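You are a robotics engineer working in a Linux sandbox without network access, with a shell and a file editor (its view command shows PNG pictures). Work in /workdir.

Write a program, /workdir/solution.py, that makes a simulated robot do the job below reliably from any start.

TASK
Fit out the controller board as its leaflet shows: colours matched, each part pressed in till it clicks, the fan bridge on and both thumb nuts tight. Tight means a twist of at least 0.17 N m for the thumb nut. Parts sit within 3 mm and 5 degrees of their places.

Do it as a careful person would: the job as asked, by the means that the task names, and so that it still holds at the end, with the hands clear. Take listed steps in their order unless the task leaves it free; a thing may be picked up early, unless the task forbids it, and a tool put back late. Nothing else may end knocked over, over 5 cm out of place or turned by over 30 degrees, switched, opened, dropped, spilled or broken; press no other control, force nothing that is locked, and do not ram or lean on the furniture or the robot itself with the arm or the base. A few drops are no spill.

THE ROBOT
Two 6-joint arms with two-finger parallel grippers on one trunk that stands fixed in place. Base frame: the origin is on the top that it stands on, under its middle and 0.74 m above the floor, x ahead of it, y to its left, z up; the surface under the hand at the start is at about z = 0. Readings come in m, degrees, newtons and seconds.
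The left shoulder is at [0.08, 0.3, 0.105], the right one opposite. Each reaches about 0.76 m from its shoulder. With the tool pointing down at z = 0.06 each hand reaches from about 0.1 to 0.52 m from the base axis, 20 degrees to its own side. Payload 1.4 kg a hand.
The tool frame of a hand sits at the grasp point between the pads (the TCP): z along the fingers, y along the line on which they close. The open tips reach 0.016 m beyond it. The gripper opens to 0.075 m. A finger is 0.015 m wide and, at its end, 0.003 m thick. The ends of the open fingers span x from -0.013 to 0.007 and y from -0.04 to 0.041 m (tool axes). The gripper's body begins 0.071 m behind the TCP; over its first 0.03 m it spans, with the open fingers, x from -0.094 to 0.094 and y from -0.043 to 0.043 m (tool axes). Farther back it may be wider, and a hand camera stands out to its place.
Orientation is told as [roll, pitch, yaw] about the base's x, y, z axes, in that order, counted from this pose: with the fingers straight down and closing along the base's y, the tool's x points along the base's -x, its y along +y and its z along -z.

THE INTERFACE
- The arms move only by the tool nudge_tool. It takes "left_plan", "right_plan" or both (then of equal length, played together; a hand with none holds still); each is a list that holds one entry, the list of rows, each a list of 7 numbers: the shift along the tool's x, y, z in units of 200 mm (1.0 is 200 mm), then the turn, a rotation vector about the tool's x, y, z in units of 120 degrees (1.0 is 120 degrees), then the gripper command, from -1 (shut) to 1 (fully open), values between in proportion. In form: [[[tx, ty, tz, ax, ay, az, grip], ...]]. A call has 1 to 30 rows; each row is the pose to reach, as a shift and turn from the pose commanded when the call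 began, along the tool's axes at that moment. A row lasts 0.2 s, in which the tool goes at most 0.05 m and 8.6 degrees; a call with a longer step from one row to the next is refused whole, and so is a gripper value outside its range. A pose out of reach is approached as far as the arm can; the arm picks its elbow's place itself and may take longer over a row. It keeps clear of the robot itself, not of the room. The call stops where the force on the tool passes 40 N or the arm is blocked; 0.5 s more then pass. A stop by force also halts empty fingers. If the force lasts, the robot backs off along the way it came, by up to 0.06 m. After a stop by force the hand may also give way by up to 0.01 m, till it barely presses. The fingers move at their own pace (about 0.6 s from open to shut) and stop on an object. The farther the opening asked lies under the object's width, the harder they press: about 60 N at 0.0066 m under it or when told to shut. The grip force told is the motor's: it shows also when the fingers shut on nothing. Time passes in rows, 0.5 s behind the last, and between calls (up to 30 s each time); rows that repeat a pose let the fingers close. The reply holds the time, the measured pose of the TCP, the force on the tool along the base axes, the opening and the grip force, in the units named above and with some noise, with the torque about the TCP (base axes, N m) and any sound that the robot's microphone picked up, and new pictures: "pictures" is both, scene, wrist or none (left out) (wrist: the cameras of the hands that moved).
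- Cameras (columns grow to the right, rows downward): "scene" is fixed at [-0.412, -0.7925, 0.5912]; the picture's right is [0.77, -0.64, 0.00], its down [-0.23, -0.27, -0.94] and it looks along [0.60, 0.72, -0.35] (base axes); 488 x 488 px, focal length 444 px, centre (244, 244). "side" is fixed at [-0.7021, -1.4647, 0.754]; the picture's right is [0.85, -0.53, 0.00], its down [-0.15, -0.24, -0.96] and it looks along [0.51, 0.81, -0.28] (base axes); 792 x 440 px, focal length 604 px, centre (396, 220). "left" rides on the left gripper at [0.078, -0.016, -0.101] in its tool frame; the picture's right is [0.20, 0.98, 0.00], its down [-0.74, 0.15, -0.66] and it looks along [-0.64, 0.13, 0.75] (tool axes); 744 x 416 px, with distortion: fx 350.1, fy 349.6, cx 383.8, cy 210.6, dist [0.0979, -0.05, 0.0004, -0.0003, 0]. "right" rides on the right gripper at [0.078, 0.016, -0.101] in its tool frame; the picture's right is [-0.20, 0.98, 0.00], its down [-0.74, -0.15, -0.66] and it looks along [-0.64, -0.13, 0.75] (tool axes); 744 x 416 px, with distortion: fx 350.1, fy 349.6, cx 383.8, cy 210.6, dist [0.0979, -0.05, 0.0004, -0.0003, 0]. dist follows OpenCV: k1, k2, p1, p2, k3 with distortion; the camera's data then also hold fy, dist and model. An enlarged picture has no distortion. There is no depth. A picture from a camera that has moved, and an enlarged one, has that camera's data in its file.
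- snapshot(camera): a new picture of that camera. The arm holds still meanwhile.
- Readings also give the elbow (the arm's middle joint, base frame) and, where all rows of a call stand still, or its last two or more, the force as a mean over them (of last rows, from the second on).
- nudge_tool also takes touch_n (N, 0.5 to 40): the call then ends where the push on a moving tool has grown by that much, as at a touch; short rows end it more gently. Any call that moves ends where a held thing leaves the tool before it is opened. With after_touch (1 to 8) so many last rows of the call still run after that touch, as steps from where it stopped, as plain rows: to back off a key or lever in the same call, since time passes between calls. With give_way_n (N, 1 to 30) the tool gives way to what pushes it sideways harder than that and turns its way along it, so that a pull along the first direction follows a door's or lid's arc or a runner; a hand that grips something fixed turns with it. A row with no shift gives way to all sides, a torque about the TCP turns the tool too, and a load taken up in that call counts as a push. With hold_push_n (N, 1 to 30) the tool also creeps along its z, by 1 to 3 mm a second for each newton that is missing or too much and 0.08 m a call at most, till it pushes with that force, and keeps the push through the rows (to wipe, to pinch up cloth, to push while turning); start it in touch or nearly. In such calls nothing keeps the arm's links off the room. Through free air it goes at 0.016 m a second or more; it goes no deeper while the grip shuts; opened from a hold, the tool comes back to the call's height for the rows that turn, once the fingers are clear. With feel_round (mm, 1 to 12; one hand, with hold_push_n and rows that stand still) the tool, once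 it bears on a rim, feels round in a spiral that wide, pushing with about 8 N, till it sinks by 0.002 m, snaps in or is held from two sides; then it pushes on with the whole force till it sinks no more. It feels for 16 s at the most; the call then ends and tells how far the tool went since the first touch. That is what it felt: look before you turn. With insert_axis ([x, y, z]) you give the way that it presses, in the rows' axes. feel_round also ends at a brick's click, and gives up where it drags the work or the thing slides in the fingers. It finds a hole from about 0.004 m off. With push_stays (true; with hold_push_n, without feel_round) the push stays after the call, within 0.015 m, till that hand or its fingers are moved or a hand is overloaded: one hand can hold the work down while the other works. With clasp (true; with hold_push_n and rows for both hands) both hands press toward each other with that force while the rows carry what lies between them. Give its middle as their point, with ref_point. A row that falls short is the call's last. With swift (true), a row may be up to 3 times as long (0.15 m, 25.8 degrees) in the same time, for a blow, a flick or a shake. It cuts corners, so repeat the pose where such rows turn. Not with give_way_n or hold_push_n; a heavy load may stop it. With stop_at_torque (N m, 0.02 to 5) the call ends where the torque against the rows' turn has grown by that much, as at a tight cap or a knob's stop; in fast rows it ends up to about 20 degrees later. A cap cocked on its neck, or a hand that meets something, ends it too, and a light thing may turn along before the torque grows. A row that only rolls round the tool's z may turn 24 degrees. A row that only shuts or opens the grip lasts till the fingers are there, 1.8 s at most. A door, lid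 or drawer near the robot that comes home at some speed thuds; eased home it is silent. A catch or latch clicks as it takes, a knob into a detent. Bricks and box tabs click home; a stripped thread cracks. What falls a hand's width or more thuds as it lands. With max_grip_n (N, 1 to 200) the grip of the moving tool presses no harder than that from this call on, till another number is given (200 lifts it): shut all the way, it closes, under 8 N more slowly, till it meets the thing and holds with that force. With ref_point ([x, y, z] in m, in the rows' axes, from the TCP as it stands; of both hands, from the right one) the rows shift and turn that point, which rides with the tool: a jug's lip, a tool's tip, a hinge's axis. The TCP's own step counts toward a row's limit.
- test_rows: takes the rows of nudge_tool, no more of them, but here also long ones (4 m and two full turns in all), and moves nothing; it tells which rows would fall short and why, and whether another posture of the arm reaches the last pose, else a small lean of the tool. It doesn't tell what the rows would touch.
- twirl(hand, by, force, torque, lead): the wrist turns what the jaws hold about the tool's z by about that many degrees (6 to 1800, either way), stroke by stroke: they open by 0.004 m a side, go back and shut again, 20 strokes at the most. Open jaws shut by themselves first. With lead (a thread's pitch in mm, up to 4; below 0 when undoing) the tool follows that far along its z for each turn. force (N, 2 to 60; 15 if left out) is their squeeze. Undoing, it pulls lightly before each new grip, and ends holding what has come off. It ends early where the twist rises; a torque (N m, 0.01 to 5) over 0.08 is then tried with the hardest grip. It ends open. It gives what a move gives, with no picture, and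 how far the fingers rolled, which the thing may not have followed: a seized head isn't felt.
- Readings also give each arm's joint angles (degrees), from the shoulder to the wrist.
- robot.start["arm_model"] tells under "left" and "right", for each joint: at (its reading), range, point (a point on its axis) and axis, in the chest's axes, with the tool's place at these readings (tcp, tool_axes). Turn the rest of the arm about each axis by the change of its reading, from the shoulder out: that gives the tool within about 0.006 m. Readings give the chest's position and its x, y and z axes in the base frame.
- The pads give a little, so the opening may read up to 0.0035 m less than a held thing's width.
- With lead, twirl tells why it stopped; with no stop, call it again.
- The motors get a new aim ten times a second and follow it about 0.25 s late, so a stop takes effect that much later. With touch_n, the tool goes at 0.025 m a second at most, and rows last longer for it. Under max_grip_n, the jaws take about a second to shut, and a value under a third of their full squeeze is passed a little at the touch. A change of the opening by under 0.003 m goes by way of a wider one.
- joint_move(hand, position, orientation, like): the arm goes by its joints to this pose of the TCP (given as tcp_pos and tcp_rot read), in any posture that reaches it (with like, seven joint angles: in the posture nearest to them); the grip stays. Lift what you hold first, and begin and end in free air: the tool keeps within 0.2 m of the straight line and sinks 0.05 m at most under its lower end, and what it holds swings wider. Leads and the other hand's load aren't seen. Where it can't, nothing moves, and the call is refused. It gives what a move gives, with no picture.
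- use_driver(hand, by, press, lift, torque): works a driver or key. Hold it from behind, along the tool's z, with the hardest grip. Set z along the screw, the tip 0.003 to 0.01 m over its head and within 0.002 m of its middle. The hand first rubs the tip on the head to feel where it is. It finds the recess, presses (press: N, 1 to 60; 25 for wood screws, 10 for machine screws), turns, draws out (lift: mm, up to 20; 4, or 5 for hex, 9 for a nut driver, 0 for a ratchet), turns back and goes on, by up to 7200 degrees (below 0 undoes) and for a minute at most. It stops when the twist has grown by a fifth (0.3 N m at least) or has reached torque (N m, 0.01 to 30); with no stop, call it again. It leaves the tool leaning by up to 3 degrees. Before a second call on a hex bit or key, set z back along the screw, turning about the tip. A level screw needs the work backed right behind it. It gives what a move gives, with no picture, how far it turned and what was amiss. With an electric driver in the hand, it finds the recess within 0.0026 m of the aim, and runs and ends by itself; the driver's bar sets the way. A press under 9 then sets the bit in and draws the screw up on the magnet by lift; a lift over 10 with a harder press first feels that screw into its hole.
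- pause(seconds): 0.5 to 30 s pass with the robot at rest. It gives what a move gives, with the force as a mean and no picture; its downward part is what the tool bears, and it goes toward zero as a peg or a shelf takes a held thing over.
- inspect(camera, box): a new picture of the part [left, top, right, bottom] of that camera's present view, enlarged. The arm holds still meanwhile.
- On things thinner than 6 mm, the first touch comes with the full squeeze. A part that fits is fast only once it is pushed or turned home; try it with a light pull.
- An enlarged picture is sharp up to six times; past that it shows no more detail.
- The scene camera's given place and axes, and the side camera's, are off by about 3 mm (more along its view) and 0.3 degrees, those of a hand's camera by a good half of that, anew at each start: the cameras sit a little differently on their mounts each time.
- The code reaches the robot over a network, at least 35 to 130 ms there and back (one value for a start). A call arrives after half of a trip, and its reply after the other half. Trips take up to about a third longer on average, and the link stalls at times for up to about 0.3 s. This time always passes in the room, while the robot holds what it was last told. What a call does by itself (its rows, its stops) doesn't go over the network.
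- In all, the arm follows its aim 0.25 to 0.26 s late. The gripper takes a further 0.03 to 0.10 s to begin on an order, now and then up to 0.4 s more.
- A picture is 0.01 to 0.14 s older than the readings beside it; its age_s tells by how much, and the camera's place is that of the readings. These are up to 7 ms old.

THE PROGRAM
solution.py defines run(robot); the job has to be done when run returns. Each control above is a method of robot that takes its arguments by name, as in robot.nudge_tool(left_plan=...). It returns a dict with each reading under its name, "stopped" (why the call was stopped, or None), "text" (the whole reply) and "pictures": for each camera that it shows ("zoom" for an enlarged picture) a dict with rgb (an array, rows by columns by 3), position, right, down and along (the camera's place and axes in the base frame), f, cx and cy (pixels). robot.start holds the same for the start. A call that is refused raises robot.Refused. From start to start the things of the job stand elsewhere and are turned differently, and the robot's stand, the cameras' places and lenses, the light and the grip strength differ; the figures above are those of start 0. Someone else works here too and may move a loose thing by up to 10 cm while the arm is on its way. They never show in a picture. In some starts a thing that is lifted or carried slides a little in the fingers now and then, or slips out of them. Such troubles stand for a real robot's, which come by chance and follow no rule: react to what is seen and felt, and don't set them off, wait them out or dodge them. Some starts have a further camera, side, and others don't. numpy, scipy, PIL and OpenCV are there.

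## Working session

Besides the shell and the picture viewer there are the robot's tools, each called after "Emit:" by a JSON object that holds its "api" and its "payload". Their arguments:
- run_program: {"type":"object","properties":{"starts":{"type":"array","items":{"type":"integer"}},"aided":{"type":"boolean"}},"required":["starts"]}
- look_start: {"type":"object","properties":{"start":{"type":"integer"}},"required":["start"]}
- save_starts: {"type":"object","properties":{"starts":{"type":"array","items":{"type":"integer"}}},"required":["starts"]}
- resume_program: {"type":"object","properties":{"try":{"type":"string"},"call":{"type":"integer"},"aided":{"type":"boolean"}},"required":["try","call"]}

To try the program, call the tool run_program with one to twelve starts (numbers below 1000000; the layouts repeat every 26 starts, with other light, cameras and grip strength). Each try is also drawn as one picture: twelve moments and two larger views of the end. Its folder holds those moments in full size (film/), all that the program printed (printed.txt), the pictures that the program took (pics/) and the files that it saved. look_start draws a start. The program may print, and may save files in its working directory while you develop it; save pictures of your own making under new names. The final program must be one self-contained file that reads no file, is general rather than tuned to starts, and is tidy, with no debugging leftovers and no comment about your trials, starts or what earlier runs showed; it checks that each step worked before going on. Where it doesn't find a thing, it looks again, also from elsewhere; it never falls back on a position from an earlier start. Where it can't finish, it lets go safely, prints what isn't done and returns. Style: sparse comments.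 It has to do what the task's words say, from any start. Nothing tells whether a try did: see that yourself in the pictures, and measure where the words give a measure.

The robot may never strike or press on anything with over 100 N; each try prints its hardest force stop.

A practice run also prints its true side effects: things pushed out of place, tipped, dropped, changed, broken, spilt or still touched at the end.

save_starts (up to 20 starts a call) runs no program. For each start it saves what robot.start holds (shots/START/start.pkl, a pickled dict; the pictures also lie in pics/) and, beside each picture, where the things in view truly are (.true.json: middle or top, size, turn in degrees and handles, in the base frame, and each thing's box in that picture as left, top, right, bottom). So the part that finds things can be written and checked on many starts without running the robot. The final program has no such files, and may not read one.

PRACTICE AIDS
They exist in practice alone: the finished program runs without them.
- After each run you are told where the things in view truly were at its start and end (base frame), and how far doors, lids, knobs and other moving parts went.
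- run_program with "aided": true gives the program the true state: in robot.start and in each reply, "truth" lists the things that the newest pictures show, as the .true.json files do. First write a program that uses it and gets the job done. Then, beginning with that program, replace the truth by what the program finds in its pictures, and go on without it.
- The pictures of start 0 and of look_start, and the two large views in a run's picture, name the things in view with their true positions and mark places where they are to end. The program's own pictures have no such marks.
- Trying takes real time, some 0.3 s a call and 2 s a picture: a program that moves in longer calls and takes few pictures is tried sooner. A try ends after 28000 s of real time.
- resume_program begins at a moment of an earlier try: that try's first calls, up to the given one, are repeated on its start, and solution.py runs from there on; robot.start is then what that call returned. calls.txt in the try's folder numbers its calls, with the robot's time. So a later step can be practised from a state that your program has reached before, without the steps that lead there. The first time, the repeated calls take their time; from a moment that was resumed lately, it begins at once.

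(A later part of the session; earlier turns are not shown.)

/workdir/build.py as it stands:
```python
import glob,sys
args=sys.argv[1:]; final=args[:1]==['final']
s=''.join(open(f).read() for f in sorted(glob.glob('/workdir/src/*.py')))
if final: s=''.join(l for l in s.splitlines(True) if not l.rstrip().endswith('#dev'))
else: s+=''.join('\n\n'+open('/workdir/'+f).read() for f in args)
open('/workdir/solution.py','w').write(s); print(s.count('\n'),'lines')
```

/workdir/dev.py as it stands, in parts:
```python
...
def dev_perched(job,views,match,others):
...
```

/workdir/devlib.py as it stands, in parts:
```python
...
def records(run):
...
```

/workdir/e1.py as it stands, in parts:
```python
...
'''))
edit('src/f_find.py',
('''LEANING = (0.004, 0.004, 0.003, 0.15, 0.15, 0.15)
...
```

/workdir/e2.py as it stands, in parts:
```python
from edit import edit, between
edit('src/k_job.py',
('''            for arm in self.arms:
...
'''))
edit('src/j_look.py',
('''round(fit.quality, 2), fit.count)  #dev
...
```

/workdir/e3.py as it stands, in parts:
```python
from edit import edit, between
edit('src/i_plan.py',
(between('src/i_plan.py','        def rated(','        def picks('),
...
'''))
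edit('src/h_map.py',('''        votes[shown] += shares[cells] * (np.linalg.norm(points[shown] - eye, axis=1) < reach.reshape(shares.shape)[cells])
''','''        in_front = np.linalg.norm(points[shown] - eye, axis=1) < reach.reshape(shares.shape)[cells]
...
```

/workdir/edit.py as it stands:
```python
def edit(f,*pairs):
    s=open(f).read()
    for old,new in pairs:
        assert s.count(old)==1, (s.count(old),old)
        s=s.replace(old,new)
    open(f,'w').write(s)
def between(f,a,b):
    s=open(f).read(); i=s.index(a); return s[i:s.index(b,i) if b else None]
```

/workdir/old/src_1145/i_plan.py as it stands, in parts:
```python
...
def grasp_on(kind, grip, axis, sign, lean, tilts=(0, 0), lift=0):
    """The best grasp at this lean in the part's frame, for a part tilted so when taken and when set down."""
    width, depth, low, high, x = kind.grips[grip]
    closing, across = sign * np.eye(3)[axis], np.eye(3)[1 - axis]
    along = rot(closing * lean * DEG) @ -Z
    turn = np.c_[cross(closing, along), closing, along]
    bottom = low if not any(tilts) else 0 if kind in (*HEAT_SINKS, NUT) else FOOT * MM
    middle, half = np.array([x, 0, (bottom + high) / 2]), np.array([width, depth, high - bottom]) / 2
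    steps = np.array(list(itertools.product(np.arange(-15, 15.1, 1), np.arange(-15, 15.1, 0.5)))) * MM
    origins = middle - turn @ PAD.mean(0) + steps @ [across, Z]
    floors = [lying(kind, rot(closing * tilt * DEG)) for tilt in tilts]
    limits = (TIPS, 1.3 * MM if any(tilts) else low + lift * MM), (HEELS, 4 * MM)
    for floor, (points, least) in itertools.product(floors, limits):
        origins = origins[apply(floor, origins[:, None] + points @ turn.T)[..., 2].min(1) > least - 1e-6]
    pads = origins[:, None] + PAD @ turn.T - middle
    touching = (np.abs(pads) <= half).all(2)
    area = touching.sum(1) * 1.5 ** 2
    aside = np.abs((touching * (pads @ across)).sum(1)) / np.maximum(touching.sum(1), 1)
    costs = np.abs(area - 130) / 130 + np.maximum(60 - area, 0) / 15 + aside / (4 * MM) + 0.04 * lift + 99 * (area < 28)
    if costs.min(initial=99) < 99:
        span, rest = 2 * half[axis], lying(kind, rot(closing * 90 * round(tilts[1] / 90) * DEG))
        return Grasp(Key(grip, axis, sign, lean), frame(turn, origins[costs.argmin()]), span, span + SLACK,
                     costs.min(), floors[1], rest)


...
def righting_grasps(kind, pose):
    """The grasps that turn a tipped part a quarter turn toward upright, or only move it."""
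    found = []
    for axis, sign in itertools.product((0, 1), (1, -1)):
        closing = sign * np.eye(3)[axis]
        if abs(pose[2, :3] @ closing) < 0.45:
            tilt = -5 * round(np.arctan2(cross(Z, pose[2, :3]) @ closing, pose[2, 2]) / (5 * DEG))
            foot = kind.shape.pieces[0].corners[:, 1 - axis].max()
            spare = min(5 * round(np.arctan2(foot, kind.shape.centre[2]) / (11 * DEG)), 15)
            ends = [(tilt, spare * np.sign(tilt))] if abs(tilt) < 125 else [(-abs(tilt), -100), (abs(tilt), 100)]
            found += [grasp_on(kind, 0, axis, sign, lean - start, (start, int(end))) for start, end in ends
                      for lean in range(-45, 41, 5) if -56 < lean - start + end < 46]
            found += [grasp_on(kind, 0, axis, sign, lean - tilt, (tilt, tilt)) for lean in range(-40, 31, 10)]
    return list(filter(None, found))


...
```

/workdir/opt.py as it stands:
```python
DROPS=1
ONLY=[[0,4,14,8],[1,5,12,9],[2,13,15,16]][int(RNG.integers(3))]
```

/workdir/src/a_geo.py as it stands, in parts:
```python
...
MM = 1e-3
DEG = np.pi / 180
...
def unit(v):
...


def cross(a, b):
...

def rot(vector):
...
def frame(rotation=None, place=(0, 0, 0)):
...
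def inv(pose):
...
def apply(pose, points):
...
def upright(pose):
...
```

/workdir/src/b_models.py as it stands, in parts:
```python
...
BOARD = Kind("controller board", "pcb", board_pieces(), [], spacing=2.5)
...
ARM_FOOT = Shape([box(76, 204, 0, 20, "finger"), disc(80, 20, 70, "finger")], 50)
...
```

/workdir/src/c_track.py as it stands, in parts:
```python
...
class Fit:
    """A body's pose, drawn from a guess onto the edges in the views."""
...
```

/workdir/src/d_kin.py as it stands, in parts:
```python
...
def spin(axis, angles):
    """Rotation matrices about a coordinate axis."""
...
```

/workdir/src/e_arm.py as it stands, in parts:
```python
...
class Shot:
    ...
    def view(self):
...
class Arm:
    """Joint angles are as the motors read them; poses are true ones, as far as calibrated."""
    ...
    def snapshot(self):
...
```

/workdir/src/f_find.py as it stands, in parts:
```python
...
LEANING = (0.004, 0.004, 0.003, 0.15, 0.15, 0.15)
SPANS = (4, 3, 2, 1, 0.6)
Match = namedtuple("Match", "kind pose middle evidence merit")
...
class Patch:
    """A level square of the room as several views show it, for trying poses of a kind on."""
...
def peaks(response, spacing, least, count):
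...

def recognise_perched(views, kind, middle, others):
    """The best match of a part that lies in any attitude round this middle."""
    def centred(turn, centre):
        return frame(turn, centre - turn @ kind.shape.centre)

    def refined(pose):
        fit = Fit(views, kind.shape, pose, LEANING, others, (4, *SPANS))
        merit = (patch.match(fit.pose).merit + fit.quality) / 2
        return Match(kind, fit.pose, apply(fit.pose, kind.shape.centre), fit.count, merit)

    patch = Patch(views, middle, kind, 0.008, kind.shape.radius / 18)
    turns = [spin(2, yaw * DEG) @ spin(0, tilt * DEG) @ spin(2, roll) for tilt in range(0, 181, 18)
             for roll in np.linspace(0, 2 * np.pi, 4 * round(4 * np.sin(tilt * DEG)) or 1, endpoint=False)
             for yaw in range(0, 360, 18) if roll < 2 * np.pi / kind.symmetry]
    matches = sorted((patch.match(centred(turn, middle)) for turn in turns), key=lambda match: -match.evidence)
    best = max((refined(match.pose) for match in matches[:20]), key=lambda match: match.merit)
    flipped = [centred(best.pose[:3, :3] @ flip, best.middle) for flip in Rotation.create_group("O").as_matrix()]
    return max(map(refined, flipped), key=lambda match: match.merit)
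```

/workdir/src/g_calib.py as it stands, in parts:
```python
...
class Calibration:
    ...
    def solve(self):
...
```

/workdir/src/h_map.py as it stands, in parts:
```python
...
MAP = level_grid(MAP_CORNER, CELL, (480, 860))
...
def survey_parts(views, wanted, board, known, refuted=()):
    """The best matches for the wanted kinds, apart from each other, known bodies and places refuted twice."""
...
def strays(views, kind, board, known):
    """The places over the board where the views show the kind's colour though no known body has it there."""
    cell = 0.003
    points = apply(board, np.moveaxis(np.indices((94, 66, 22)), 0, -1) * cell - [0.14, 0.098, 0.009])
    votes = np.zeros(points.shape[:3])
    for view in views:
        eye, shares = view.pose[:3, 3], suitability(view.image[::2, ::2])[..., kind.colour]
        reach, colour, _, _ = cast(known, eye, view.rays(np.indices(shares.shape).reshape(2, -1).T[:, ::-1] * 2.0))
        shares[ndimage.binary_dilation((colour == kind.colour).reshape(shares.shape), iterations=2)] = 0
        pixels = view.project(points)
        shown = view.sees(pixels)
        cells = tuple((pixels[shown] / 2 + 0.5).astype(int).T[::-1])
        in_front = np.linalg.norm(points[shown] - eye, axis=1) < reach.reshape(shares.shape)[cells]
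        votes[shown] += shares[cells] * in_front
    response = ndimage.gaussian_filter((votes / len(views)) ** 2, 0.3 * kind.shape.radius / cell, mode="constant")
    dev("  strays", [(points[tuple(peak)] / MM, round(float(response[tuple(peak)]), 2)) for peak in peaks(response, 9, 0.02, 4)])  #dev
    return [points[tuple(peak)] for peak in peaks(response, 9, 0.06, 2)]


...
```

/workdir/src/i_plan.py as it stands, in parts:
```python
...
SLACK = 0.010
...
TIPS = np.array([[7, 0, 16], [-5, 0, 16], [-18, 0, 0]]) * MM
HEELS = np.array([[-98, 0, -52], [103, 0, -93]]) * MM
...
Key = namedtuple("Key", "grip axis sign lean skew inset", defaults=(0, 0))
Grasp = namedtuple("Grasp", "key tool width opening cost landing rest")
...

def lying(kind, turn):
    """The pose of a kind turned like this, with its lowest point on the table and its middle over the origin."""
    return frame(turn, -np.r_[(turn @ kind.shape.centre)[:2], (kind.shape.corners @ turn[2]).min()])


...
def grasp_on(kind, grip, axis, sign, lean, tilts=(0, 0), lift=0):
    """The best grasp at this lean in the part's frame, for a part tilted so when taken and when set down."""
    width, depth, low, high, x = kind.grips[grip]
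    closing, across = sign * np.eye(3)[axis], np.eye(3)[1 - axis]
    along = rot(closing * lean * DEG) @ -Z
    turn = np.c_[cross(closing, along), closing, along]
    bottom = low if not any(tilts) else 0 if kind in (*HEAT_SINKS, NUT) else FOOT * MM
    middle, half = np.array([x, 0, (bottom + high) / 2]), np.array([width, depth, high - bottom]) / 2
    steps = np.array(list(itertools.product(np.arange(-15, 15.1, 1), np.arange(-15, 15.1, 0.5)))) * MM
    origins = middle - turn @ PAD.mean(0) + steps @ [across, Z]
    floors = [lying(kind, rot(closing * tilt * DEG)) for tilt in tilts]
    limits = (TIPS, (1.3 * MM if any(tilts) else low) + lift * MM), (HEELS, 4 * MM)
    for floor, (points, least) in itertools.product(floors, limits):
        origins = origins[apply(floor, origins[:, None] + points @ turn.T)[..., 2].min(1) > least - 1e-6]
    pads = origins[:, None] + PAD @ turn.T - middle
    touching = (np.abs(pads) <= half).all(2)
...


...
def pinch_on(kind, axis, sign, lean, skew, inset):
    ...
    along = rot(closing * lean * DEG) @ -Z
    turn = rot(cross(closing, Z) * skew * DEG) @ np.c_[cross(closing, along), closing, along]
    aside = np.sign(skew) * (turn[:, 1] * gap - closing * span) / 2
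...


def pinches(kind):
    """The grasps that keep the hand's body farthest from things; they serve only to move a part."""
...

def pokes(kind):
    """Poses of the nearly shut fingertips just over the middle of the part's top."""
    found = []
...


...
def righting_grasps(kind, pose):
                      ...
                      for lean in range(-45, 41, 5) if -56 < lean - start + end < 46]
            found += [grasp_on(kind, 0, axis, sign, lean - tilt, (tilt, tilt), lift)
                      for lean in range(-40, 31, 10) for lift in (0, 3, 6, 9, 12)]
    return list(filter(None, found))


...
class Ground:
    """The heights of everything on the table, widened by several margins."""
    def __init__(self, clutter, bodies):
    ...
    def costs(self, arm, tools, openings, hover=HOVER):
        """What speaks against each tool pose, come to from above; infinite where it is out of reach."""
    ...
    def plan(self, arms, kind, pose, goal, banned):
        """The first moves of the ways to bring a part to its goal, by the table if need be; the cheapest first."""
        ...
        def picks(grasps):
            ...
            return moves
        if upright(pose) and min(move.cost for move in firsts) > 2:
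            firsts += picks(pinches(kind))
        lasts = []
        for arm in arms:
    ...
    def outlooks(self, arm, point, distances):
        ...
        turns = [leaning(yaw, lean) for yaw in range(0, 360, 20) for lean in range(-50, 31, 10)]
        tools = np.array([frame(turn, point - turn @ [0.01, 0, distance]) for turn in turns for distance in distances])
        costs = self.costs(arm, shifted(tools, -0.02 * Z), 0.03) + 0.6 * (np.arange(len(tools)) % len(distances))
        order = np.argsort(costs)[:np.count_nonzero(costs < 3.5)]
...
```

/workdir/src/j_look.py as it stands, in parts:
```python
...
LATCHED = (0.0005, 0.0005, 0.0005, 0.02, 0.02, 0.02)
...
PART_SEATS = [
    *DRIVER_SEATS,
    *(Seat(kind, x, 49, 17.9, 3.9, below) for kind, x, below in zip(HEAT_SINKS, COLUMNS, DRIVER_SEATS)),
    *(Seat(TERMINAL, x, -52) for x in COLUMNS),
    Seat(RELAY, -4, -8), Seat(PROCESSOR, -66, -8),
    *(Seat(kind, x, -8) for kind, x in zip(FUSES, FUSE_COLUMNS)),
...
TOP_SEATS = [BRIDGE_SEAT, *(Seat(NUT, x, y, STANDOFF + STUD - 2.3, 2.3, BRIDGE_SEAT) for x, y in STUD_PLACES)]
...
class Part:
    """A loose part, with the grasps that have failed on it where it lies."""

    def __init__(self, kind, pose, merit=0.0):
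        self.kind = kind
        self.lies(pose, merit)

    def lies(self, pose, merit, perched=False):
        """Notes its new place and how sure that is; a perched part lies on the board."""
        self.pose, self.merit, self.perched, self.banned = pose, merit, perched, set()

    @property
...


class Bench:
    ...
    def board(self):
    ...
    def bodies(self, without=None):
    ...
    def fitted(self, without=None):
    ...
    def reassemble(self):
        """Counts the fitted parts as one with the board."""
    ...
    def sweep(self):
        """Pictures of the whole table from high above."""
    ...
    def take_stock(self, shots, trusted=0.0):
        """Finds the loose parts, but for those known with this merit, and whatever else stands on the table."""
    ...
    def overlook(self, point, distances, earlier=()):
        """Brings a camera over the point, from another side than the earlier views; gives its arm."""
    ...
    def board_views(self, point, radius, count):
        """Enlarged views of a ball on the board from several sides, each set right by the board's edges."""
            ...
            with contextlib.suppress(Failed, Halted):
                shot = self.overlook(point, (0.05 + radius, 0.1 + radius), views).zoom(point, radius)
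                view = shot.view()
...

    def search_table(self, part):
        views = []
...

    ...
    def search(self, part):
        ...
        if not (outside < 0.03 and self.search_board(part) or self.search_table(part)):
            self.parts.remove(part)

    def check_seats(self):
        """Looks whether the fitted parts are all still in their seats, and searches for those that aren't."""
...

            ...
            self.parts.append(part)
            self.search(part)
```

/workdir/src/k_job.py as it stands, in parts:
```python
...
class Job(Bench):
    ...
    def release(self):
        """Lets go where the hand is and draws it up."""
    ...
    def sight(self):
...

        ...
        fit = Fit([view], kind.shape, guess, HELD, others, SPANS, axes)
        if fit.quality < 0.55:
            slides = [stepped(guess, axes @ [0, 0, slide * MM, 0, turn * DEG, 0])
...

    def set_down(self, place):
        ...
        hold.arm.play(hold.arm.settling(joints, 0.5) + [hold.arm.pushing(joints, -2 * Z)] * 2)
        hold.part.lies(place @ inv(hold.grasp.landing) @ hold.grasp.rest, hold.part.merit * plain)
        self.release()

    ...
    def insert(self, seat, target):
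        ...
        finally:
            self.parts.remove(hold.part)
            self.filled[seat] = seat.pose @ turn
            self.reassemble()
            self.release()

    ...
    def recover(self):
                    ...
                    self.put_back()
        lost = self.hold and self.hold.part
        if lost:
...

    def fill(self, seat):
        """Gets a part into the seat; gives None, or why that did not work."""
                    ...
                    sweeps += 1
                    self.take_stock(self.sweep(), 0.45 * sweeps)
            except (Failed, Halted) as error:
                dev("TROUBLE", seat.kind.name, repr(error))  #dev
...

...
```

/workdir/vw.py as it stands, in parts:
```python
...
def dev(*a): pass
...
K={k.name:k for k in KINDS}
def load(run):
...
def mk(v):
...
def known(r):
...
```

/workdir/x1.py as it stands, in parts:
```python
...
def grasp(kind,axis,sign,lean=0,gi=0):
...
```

View /workdir/v/a.png

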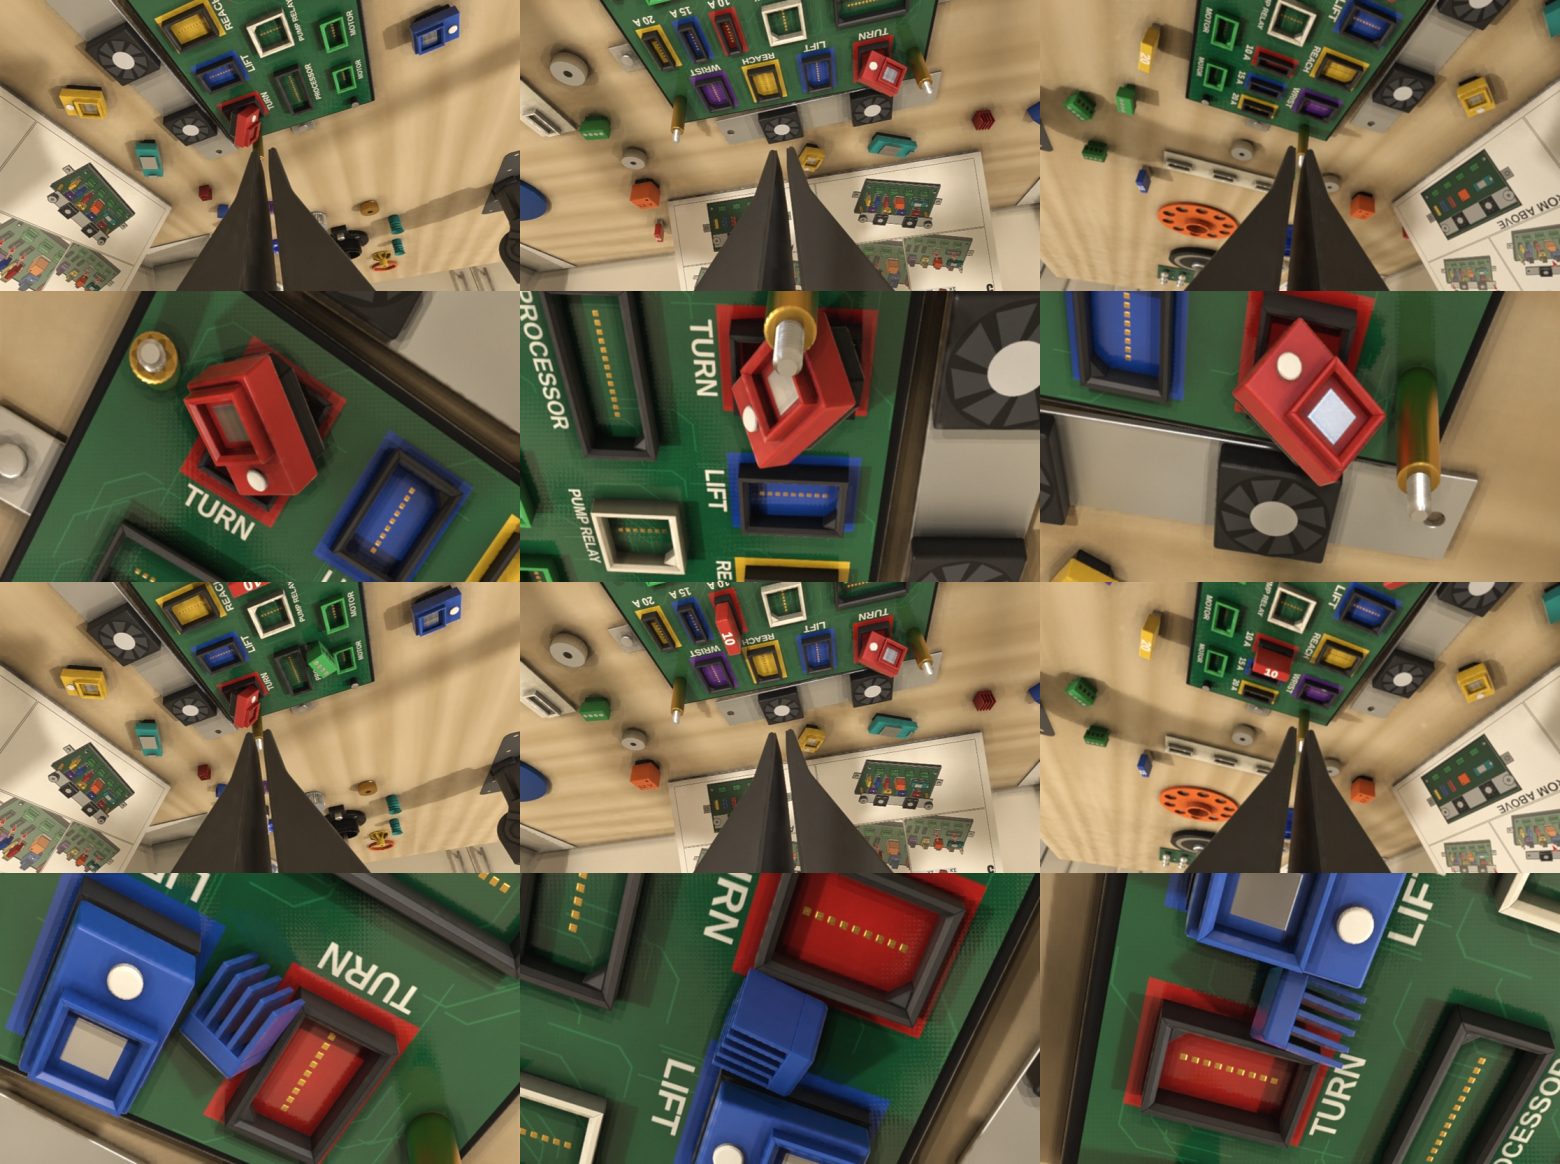

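```bash
cd /workdir && cat > e4.py <<'EOF'
from edit import edit, between
edit('src/i_plan.py',
('''    limits = (TIPS, (1.3 * MM if any(tilts) else low) + lift * MM), (HEELS, 4 * MM)
''','''    limits = (TIPS, 1.3 * MM if any(tilts) else low + lift * MM), (HEELS, 4 * MM)
'''),
('''            found += [grasp_on(kind, 0, axis, sign, lean - tilt, (tilt, tilt), lift)
                      for lean in range(-40, 31, 10) for lift in (0, 3, 6, 9, 12)]
''','''            found += [grasp_on(kind, 0, axis, sign, lean - tilt, (tilt, tilt)) for lean in range(-40, 31, 10)]
'''),
('''def pokes(kind):''','''def clutches(kind, pose):
    """Shallow grasps across any axis of a tipped part; they serve only to move it."""
    up, corners, found = pose[2, :3], kind.shape.corners - kind.shape.centre, []
    face = np.where(np.abs(up) == np.abs(up).max(), up, 0)
    rest = lying(kind, Rotation.align_vectors(Z, pose[:3, :3] @ face)[0].as_matrix() @ pose[:3, :3])
    for axis, sign, lean, depth in itertools.product(range(3), (1, -1), range(-40, 31, 10), (7, 10, 13)):
        closing, span = sign * np.eye(3)[axis], np.ptp(corners[:, axis])
        if abs(up[axis]) < 0.6:
            along = rot(closing * lean * DEG) @ unit(closing * (up @ closing) - up)
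            origin = kind.shape.centre + along * ((corners @ along).min() + depth * MM - 0.016)
            found.append(Grasp(Key(0, axis, sign, lean, 0, depth), frame(closing_on(closing, along), origin), span,
                               span + SLACK, 3 - depth / 6, lying(kind, pose[:3, :3]), rest))
    return found


def pokes(kind):'''),
('''    turn = np.c_[cross(closing, along), closing, along]
    bottom''','''    turn = closing_on(closing, along)
    bottom'''),
('''@ np.c_[cross(closing, along), closing, along]''','''@ closing_on(closing, along)'''),
('''def lying(kind, turn):''','''def closing_on(closing, along):
    """The axes of a tool that closes on one line and points along the other."""
    return np.c_[cross(closing, along), closing, along]


def lying(kind, turn):'''),
('''        if upright(pose) and min(move.cost for move in firsts) > 2:
            firsts += picks(pinches(kind))
''','''        if min(move.cost for move in firsts) > (2 if upright(pose) else 5):
            firsts += picks(pinches(kind) if upright(pose) else clutches(kind, pose))
'''),
('''        tools = np.array([frame(turn, point - turn @ [0.01, 0, distance]) for turn in turns for distance in distances])
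''','''        aims = [(0.038 - 0.38 * distance, 0, distance) for distance in distances]
        tools = np.array([frame(turn, point - turn @ aim) for turn in turns for aim in aims])
'''))
edit('src/f_find.py',
(between('src/f_find.py','def recognise_perched',None),
'''def recognise_perched(views, kind, middle, others):
    """The best match of a part that lies in any attitude round this middle."""
    def centred(turn, centre):
        return frame(turn, centre - turn @ kind.shape.centre)

    def placed(turn):
        """Matches the attitude in each view alone; gives the evidence, and the pose where the sight lines meet."""
        matches = [patch.match(centred(turn, middle)) for patch in patches]
        sights = unit(np.array([match.middle for match in matches]) - eyes)
        across = np.eye(3) - sights[:, None] * sights[..., None]
        shift = np.linalg.solve(across.sum(0) + 0.01 * np.eye(3), np.einsum("vij,vj->i", across, eyes - middle))
        return sum(match.evidence for match in matches), centred(turn, middle + shift)

    def refined(pose):
        fit = Fit(views, kind.shape, pose, LEANING, others, (4, *SPANS))
        merit = (np.mean([patch.match(fit.pose).merit for patch in patches]) + fit.quality) / 2
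        return Match(kind, fit.pose, apply(fit.pose, kind.shape.centre), fit.count, merit)

    patches = [Patch([view], middle, kind, 0.012, kind.shape.radius / 14) for view in views]
    eyes = np.array([view.pose[:3, 3] for view in views])
    turns = [spin(2, yaw * DEG) @ spin(0, tilt * DEG) @ spin(2, roll) for tilt in range(0, 181, 18)
             for roll in np.linspace(0, 2 * np.pi, 4 * round(4 * np.sin(tilt * DEG)) or 1, endpoint=False)
             for yaw in range(0, 360, 18) if roll < 2 * np.pi / kind.symmetry]
    guesses = sorted(map(placed, turns), key=lambda guess: -guess[0])[:20]
    best = max((refined(pose) for _, pose in guesses), key=lambda match: match.merit)
    flipped = [centred(best.pose[:3, :3] @ flip, best.middle) for flip in Rotation.create_group("O").as_matrix()]
    return max(map(refined, flipped), key=lambda match: match.merit)
'''))
edit('src/h_map.py',
('''    votes = np.zeros(points.shape[:3])
''','''    votes, seen = np.zeros((2, *points.shape[:3]))
'''),
('''        votes[shown] += shares[cells] * in_front
    response = ndimage.gaussian_filter((votes / len(views)) ** 2, 0.3 * kind.shape.radius / cell, mode="constant")
''','''        votes[shown] += shares[cells] * in_front
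        seen += shown
    agreement = (votes / np.maximum(seen, 2)) ** 2
    response = ndimage.gaussian_filter(agreement, 0.3 * kind.shape.radius / cell, mode="constant")
'''),
('''peaks(response, 9, 0.06, 2)]''','''peaks(response, 9, 0.06, 3)]'''))
edit('src/j_look.py',
('''    def __init__(self, kind, pose, merit=0.0):
        self.kind = kind
        self.lies(pose, merit)

    def lies(self, pose, merit, perched=False):
        """Notes its new place and how sure that is; a perched part lies on the board."""
        self.pose, self.merit, self.perched, self.banned = pose, merit, perched, set()
''','''    def __init__(self, kind, pose, merit=0.0, perched=False):
        self.kind, self.pose, self.merit, self.perched = kind, pose, merit, perched
        self.banned = set()
'''),
('''"""A loose part, with the grasps that have failed on it where it lies."""''','''"""A loose part, on the table or perched on the board, with the grasps that have failed on it there."""'''),
('''(0.05 + radius, 0.1 + radius), views)''','''(0.02 + 2 * radius, 0.07 + 2 * radius), views)'''),
(between('src/j_look.py','    def search_table',None),
'''    def overview(self):
        return [view for x in (-0.055, 0.055) for view in self.board_views(apply(self.board, X * x), 0.09, 2)]

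    def search_table(self, kind, spot):
        views = []
        for least in (0.55, 0.5, 0.45):
            with contextlib.suppress(Failed, Halted):
                views.append(self.overlook(spot * [1, 1, 0], (0.19, 0.25), views).snapshot().view())
                for match in survey_parts(views, [kind], self.board, self.bodies(), self.refuted):
                    dev("found again", match.middle / MM, match.merit, match.pose[2, 2])  #dev
                    if match.merit > least:
                        self.parts.append(Part(kind, match.pose, min(match.merit, 0.59)))
                        return

    def search_board(self, kind):
        """Looks for a part that lies loose on the board; tells whether there is one."""
        for spot in strays(self.overview(), kind, self.board, self.bodies()):
            views = self.board_views(spot, kind.shape.radius + 0.018, 3)
            match = views and recognise_perched(views, kind, spot, self.bodies())
            dev_perched(self, views, match, self.bodies())  #dev
            if match and match.merit > 0.45:
                self.parts.append(Part(kind, match.pose, match.merit, perched=True))
                return True
        return False

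    def search(self, kind, pose):
        """Looks for a part round the place where it was last."""
        middle = apply(pose, kind.shape.centre)
        outside = (np.abs(apply(inv(self.board), middle)) - BOARD.shape.corners.max(0))[:2].max()
        if outside > (0.005 if middle[2] < 0.02 else 0.05) or not self.search_board(kind):
            self.search_table(kind, middle)

    def check_seats(self):
        """Looks whether the fitted parts are all still in their seats, and searches for those that aren't."""
        def missing(seat, views):
            others = [(BOARD.shape, self.board)] + self.fitted(seat)
            fit = Fit(views, seat.kind.shape, self.board @ self.filled[seat], LATCHED, others, SPANS[2:])
            dev("  seat", seat.kind.name, len(views), round(fit.quality, 2), round(fit.sought))  #dev
            return fit.sought > 25 and fit.quality < 0.45

        views, strayed = self.overview(), []
        for seat in [seat for seat in PART_SEATS if seat in self.filled and missing(seat, views)]:
            middle = apply(self.board @ seat.pose, seat.kind.shape.centre)
            if missing(seat, self.board_views(middle, seat.kind.shape.radius + 0.018, 2)):
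                strayed.append((seat.kind, self.board @ self.filled.pop(seat)))
        self.reassemble()
        for kind, pose in strayed:
            self.search(kind, pose)
'''))
edit('src/k_job.py',
('''                self.search(part)
                raise''','''                self.parts.remove(part)
                self.search(part.kind, part.pose)
                raise'''),
('''        hold.part.lies(place @ inv(hold.grasp.landing) @ hold.grasp.rest, hold.part.merit * plain)
''','''        self.parts.remove(hold.part)
        self.parts.append(Part(hold.part.kind, place @ inv(hold.grasp.landing) @ hold.grasp.rest, hold.part.merit * plain))
'''),
(between('src/k_job.py','        lost = self.hold and','    def fill(self'),
'''        lost = self.hold and (self.hold.part.kind, self.hold.place)
        if lost:
            self.parts.remove(self.hold.part)
        if self.working and (lost or self.working.pose[2, 3] < 0.07):
            with contextlib.suppress(Halted):
                self.release()
        if lost:
            self.search(*lost)

'''),
('''                    self.take_stock(self.sweep(), 0.45 * sweeps)
''','''                    if sweeps == 1 or not self.search_board(seat.kind):
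                        self.take_stock(self.sweep(), 0.45 * sweeps)
'''))
EOF
python e4.py && python build.py final && python lint.py; awk 'length>120 && !/#dev$/ {print FILENAME":"FNR":"$0}' src/*.py; grep -n "def set_down" -A32 src/k_job.py; cat > vp.py <<'EOF'
from vw import *
# perched recognition + planning on recorded close views; seat check negatives
T=[]
for run in sys.argv[1:]:
    for r in load(run):
        views=[mk(v) for v in r['views']]; kn=known(r)
        if r['radius']>.08:
            row=[]
            for s in PART_SEATS:
                if any(np.allclose(P[:3,3],s.pose[:3,3]) for n,P in r['fitted']) or s.needs: continue
                F=Fit(views,s.kind.shape,r['board']@s.pose,LATCHED,kn,SPANS[2:])
                if F.sought>25: row.append(round(float(F.quality),2))
            print(run,r['n'],'empty seats max',max(row,default=0)); continue
        k=K[r['dropped'][-1][1]]; t=time.time(); m=recognise_perched(views,k,r['point'],kn)
        print(run,r['n'],k.name,round(float(m.merit),2),apply(inv(r['board']),m.middle)/MM,m.pose[2,:3],round(time.time()-t),'s',flush=True)
        T.append((run,r['n'],k.name,m.pose,m.merit))
pickle.dump(T,open('v/perched.pkl','wb'))
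EOF
timeout 570 python vp.py 040_start27 040_start28 040_start29 040_start30
```

```text
2205 lines
once ['numpy']
attr never read set()
dev []
1 long lines 123
src/k_job.py:155:        self.parts.append(Part(hold.part.kind, place @ inv(hold.grasp.landing) @ hold.grasp.rest, hold.part.merit * plain))
146:    def set_down(self, place):
147-        hold = self.hold
148-        plain = upright(hold.part.pose) and not hold.grasp.key.skew
149-        self.carry(shifted(place, Z * 0.008))
150-        if not hold.grasp.key.skew:
151-            self.sight()
152-        joints = hold.joints_for(place)
153-        hold.arm.play(hold.arm.settling(joints, 0.5) + [hold.arm.pushing(joints, -2 * Z)] * 2)
154-        self.parts.remove(hold.part)
155-        self.parts.append(Part(hold.part.kind, place @ inv(hold.grasp.landing) @ hold.grasp.rest, hold.part.merit * plain))
156-        self.release()
157-
158-    def put_back(self):
159-        """Sets the held part down on the nearest clear spot."""
160-        hold = self.hold
161-        ground, kind = self.ground(hold.part), hold.part.kind
162-        spots, detours = ground.clearings(kind, hold.place, hold.place, 24)
163-        places = spots @ hold.grasp.landing
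164-        costs = ground.landing_costs(hold.arm, kind, places, inv(hold.pose), hold.grasp.opening) + detours
165-        self.set_down(places.reshape(-1, 4, 4)[costs.argmin()] if np.isfinite(costs).any() else hold.part.pose)
166-
167-    def enter(self, place, depth, attempt):
168-        """Lowers the held part into its place with a small circling."""
169-        hold = self.hold
170-        swing = (2.0 if attempt else 1.5) * MM
171-        twist = 0.7 * MM * min(attempt, 2) / max(hold.part.kind.shape.radius, 0.04)
172-        heights = np.r_[np.linspace(depth + 1.5 * MM, depth - 2.5 * MM, 12), np.linspace(depth - 3.5 * MM, -2 * MM, 4)]
173-        shares = np.r_[np.ones(12), np.linspace(1, 0, 4)]
174-        steps = [share * np.array([swing * np.cos(2.4 * k), swing * np.sin(2.4 * k), 0, 0, 0, twist * np.sin(k)])
175-                 + [0, 0, height, 0, 0, 0] for k, (height, share) in enumerate(zip(heights, shares))]
176-        hold.arm.play(hold.arm.settling(hold.joints_for(shifted(place, Z * (depth + 2.5 * MM))))[:-1]
177-                      + [hold.joints_for(stepped(place, step)) for step in steps])
178-        dev("entered", step_between(place, hold.place) / POSE_UNITS, hold.arm.reply[hold.arm.side + "_ft_force"], "snap" in hold.arm.reply["text"])  #dev
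040_start27 106 empty seats max 0.21
040_start27 112 red driver module 0.71 [-72.54  44.89  17.72] [0.79 0.27 0.56] 16 s
040_start27 238 empty seats max 0.29
040_start27 249 red fuse 0.69 [56.14  9.64 15.69] [ 0.   -0.94  0.34] 6 s
040_start27 300 empty seats max 0.19
040_start27 309 terminal block 0.25 [101.59  43.58  -7.85] [-0.29  0.01 -0.96] 10 s
040_start27 316 terminal block 0.19 [-31.41 -45.96  45.31] [-0.41  0.78 -0.46] 11 s
040_start27 359 empty seats max 0.24
040_start28 161 empty seats max 0.19
040_start28 168 red heat sink 0.87 [-38.9   69.87   8.4 ] [-0.01  0.    1.  ] 9 s
040_start28 184 empty seats max 0.23
040_start28 215 empty seats max 0.26
040_start28 221 red fuse 0.71 [ 49.82 -24.17  14.55] [-0.01 -0.    1.  ] 6 s
040_start28 261 empty seats max 0.19
040_start28 267 terminal block 0.94 [-144.31  -54.25   -5.43] [-0.01  1.    0.04] 10 s
040_start28 317 empty seats max 0.18
040_start29 97 empty seats max 0.28
040_start29 103 blue driver module 0.79 [-46.39  30.6   13.31] [0.45 0.   0.9 ] 14 s
040_start29 160 empty seats max 0.18
040_start29 167 blue heat sink 0.73 [-47.2   33.71   9.44] [-0.52  0.85 -0.  ] 11 s
040_start29 189 empty seats max 0.25
040_start29 195 relay 0.82 [16.92  9.54 17.5 ] [-0.01 -0.93 -0.36] 8 s
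040_start29 268 empty seats max 0.34
040_start29 274 terminal block 0.76 [-27.14 -67.27  10.55] [0.   0.02 1.  ] 10 s
040_start29 291 empty seats max 0.22
040_start30 103 empty seats max 0.25
040_start30 112 blue driver module 0.78 [-15.2   31.49  17.7 ] [ 0. -0.  1.] 14 s
040_start30 148 empty seats max 0.35
040_start30 249 empty seats max 0.34
040_start30 258 relay 0.87 [25.87  1.79 18.21] [-0.81 -0.31  0.5 ] 8 s
040_start30 308 empty seats max 0.34
040_start30 314 terminal block 0.67 [-42.92 -30.68   6.73] [-0.   -1.   -0.05] 11 s
040_start30 368 empty seats max 0.21
```

```bash
cd /workdir && python - <<'EOF'
from edit import edit
edit('src/k_job.py',('''        self.parts.remove(hold.part)
        self.parts.append(Part(hold.part.kind, place @ inv(hold.grasp.landing) @ hold.grasp.rest, hold.part.merit * plain))
''','''        rest = place @ inv(hold.grasp.landing) @ hold.grasp.rest
        self.parts[self.parts.index(hold.part)] = Part(hold.part.kind, rest, hold.part.merit * plain)
'''))
edit('src/j_look.py',('fit.quality < 0.45','fit.quality < 0.55'))
EOF
cat > vq.py <<'EOF'
from vw import *
from devlib import records
for run,n,name,pose,merit in pickle.load(open('v/perched.pkl','rb')):
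    if merit<.45: continue
    class R: start=dict(records(run)[1][0][3])
    arms=[Arm(R,h) for h in('left','right')]; r=[r for r in load(run) if r['n']==n][0]
    G=Ground(np.zeros(MAP.shape[:2],np.float32),known(r)+[(ARM_FOOT,a.foot) for a in arms]); t=time.time()
    M=G.plan(arms,K[name],pose,r['board']@(PART_SEATS+TOP_SEATS)[r['dropped'][-1][0]].pose,set())
    print(run,n,name,pose[2,:3],round(time.time()-t),'s',[(tuple(m.grasp.key),round(m.cost,1),round(float(G.costs(m.arm,m.source@m.grasp.tool,m.grasp.opening)),1)) for m in M[:2]])
EOF
timeout 570 python vq.py | sed 's/np.float64//g'; for r in 031_start47 035_start42; do timeout 250 python c7.py $r; done
```

```text
040_start27 112 red driver module [0.79 0.27 0.56] 3 s [((0, 1, 1, 85, 0, 0), (14.3), 4.5), ((0, 1, -1, -60, 0, 0), (18.4), 14.3)]
040_start27 249 red fuse [ 0.   -0.94  0.34] 3 s [((0, 0, -1, -60, 0, 0), (3.7), 0.0), ((0, 0, -1, -65, 0, 0), (3.8), 0.0)]
040_start28 168 red heat sink [-0.01  0.    1.  ] 0 s [((0, 0, 1, -10, 0, 0), (0.4), 0.1), ((0, 0, -1, -10, 0, 0), (0.4), 0.1)]
040_start28 221 red fuse [-0.01 -0.    1.  ] 0 s [((0, 0, 1, 0, 0, 0), (0.1), 0.0), ((0, 0, -1, 0, 0, 0), (0.1), 0.0)]
040_start28 267 terminal block [-0.01  1.    0.04] 2 s [((0, 0, -1, 50, 0, 0), (4.6), 0.4), ((0, 0, -1, 45, 0, 0), (4.6), 0.5)]
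040_start29 103 blue driver module [0.45 0.   0.9 ] 3 s [((0, 1, -1, -30, 0, 0), (3.4), 0.0), ((0, 1, -1, -25, 0, 0), (3.4), 0.1)]
040_start29 167 blue heat sink [-0.52  0.85 -0.  ] 2 s [((0, 2, 1, 0, 0, 13), (11.4), 0.6), ((0, 2, 1, -10, 0, 13), (11.4), 0.7)]
040_start29 195 relay [-0.01 -0.93 -0.36] 2 s [((0, 0, 1, 120, 0, 0), (9.3), 0.0), ((0, 0, 1, 110, 0, 0), (9.3), 0.0)]
040_start29 274 terminal block [0.   0.02 1.  ] 0 s [((0, 1, -1, 0, 0, 0), (0.1), 0.0), ((0, 1, -1, 10, 0, 0), (0.1), 0.0)]
040_start30 112 blue driver module [ 0. -0.  1.] 0 s [((0, 0, -1, 0, 0, 0), (0.3), 0.0), ((0, 1, -1, 0, 0, 0), (0.3), 0.0)]
040_start30 258 relay [-0.81 -0.31  0.5 ] 2 s [((0, 1, 1, -40, 0, 0), (4.2), 0.8), ((0, 1, 1, -45, 0, 0), (4.2), 0.7)]
040_start30 314 terminal block [-0.   -1.   -0.05] 1 s [((0, 0, -1, -105, 0, 0), (10.4), 0.4), ((0, 0, -1, -105, 0, 0), (10.4), 0.4)]
031_start47  yellow driver module [0.57, 0.47] 1.0 cost 3.0 True left (0, 0, -1, -30, 0, 0) clear 211 J3 52 127 0 s
031_start47  blue heat sink [0.62, 0.43] 1.0 cost 4.5 True left (0, 0, 1, -40, 0, 0) clear 222 J3 47 138 2 s
031_start47  terminal block [0.08, 0.02] 1.0 cost 3.2 True left (0, 1, 1, 30, 0, 0) clear 4 J3 93 107 0 s
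031_start47  terminal block [0.46, -0.02] -1.0 cost 15.9 False left (0, 1, -1, 160, 0, 0) clear 216 J3 59 93 3 s
031_start47    terminal block [0.38, 0.02] -1.0 cost 10.4 False right (0, 1, -1, -145, 0, 0) clear 214 J3 80 119 3 s
031_start47      terminal block [0.37, 0.01] 0.0 cost 4.1 False left (0, 1, -1, -65, 0, 0) clear 209 J3 84 121 2 s
031_start47        terminal block [0.37, 0.03] 1.0 cost 0.1 True left (0, 0, -1, 0, 0, 0) clear 174 J3 72 113 0 s
031_start47  red fuse [0.54, -0.05] 1.0 cost 4.7 True right (0, 0, 1, -30, 0, 0) clear 235 J3 65 44 2 s
035_start42  blue heat sink [0.5, 0.64] 1.0 cost 2.5 True left (0, 1, 1, -30, 0, 0) clear 218 J3 51 107 0 s
035_start42  terminal block [0.15, 0.22] 1.0 cost 3.3 True left (0, 1, -1, 30, 0, 0) clear 3 J3 130 117 0 s
035_start42  terminal block [0.08, 0.02] 1.0 cost 3.5 True right (0, 1, -1, -40, 0, 0) clear 10 J3 109 67 0 s
```

```bash
cd /workdir && python - <<'EOF'
from edit import edit
edit('src/i_plan.py',("> (2 if upright(pose) else 5):","> 2:"))
EOF
printf 'DROPS=0.3\nONLY=None\n' > opt.py; python build.py dev.py opt.py
```

```text
2336 lines
```

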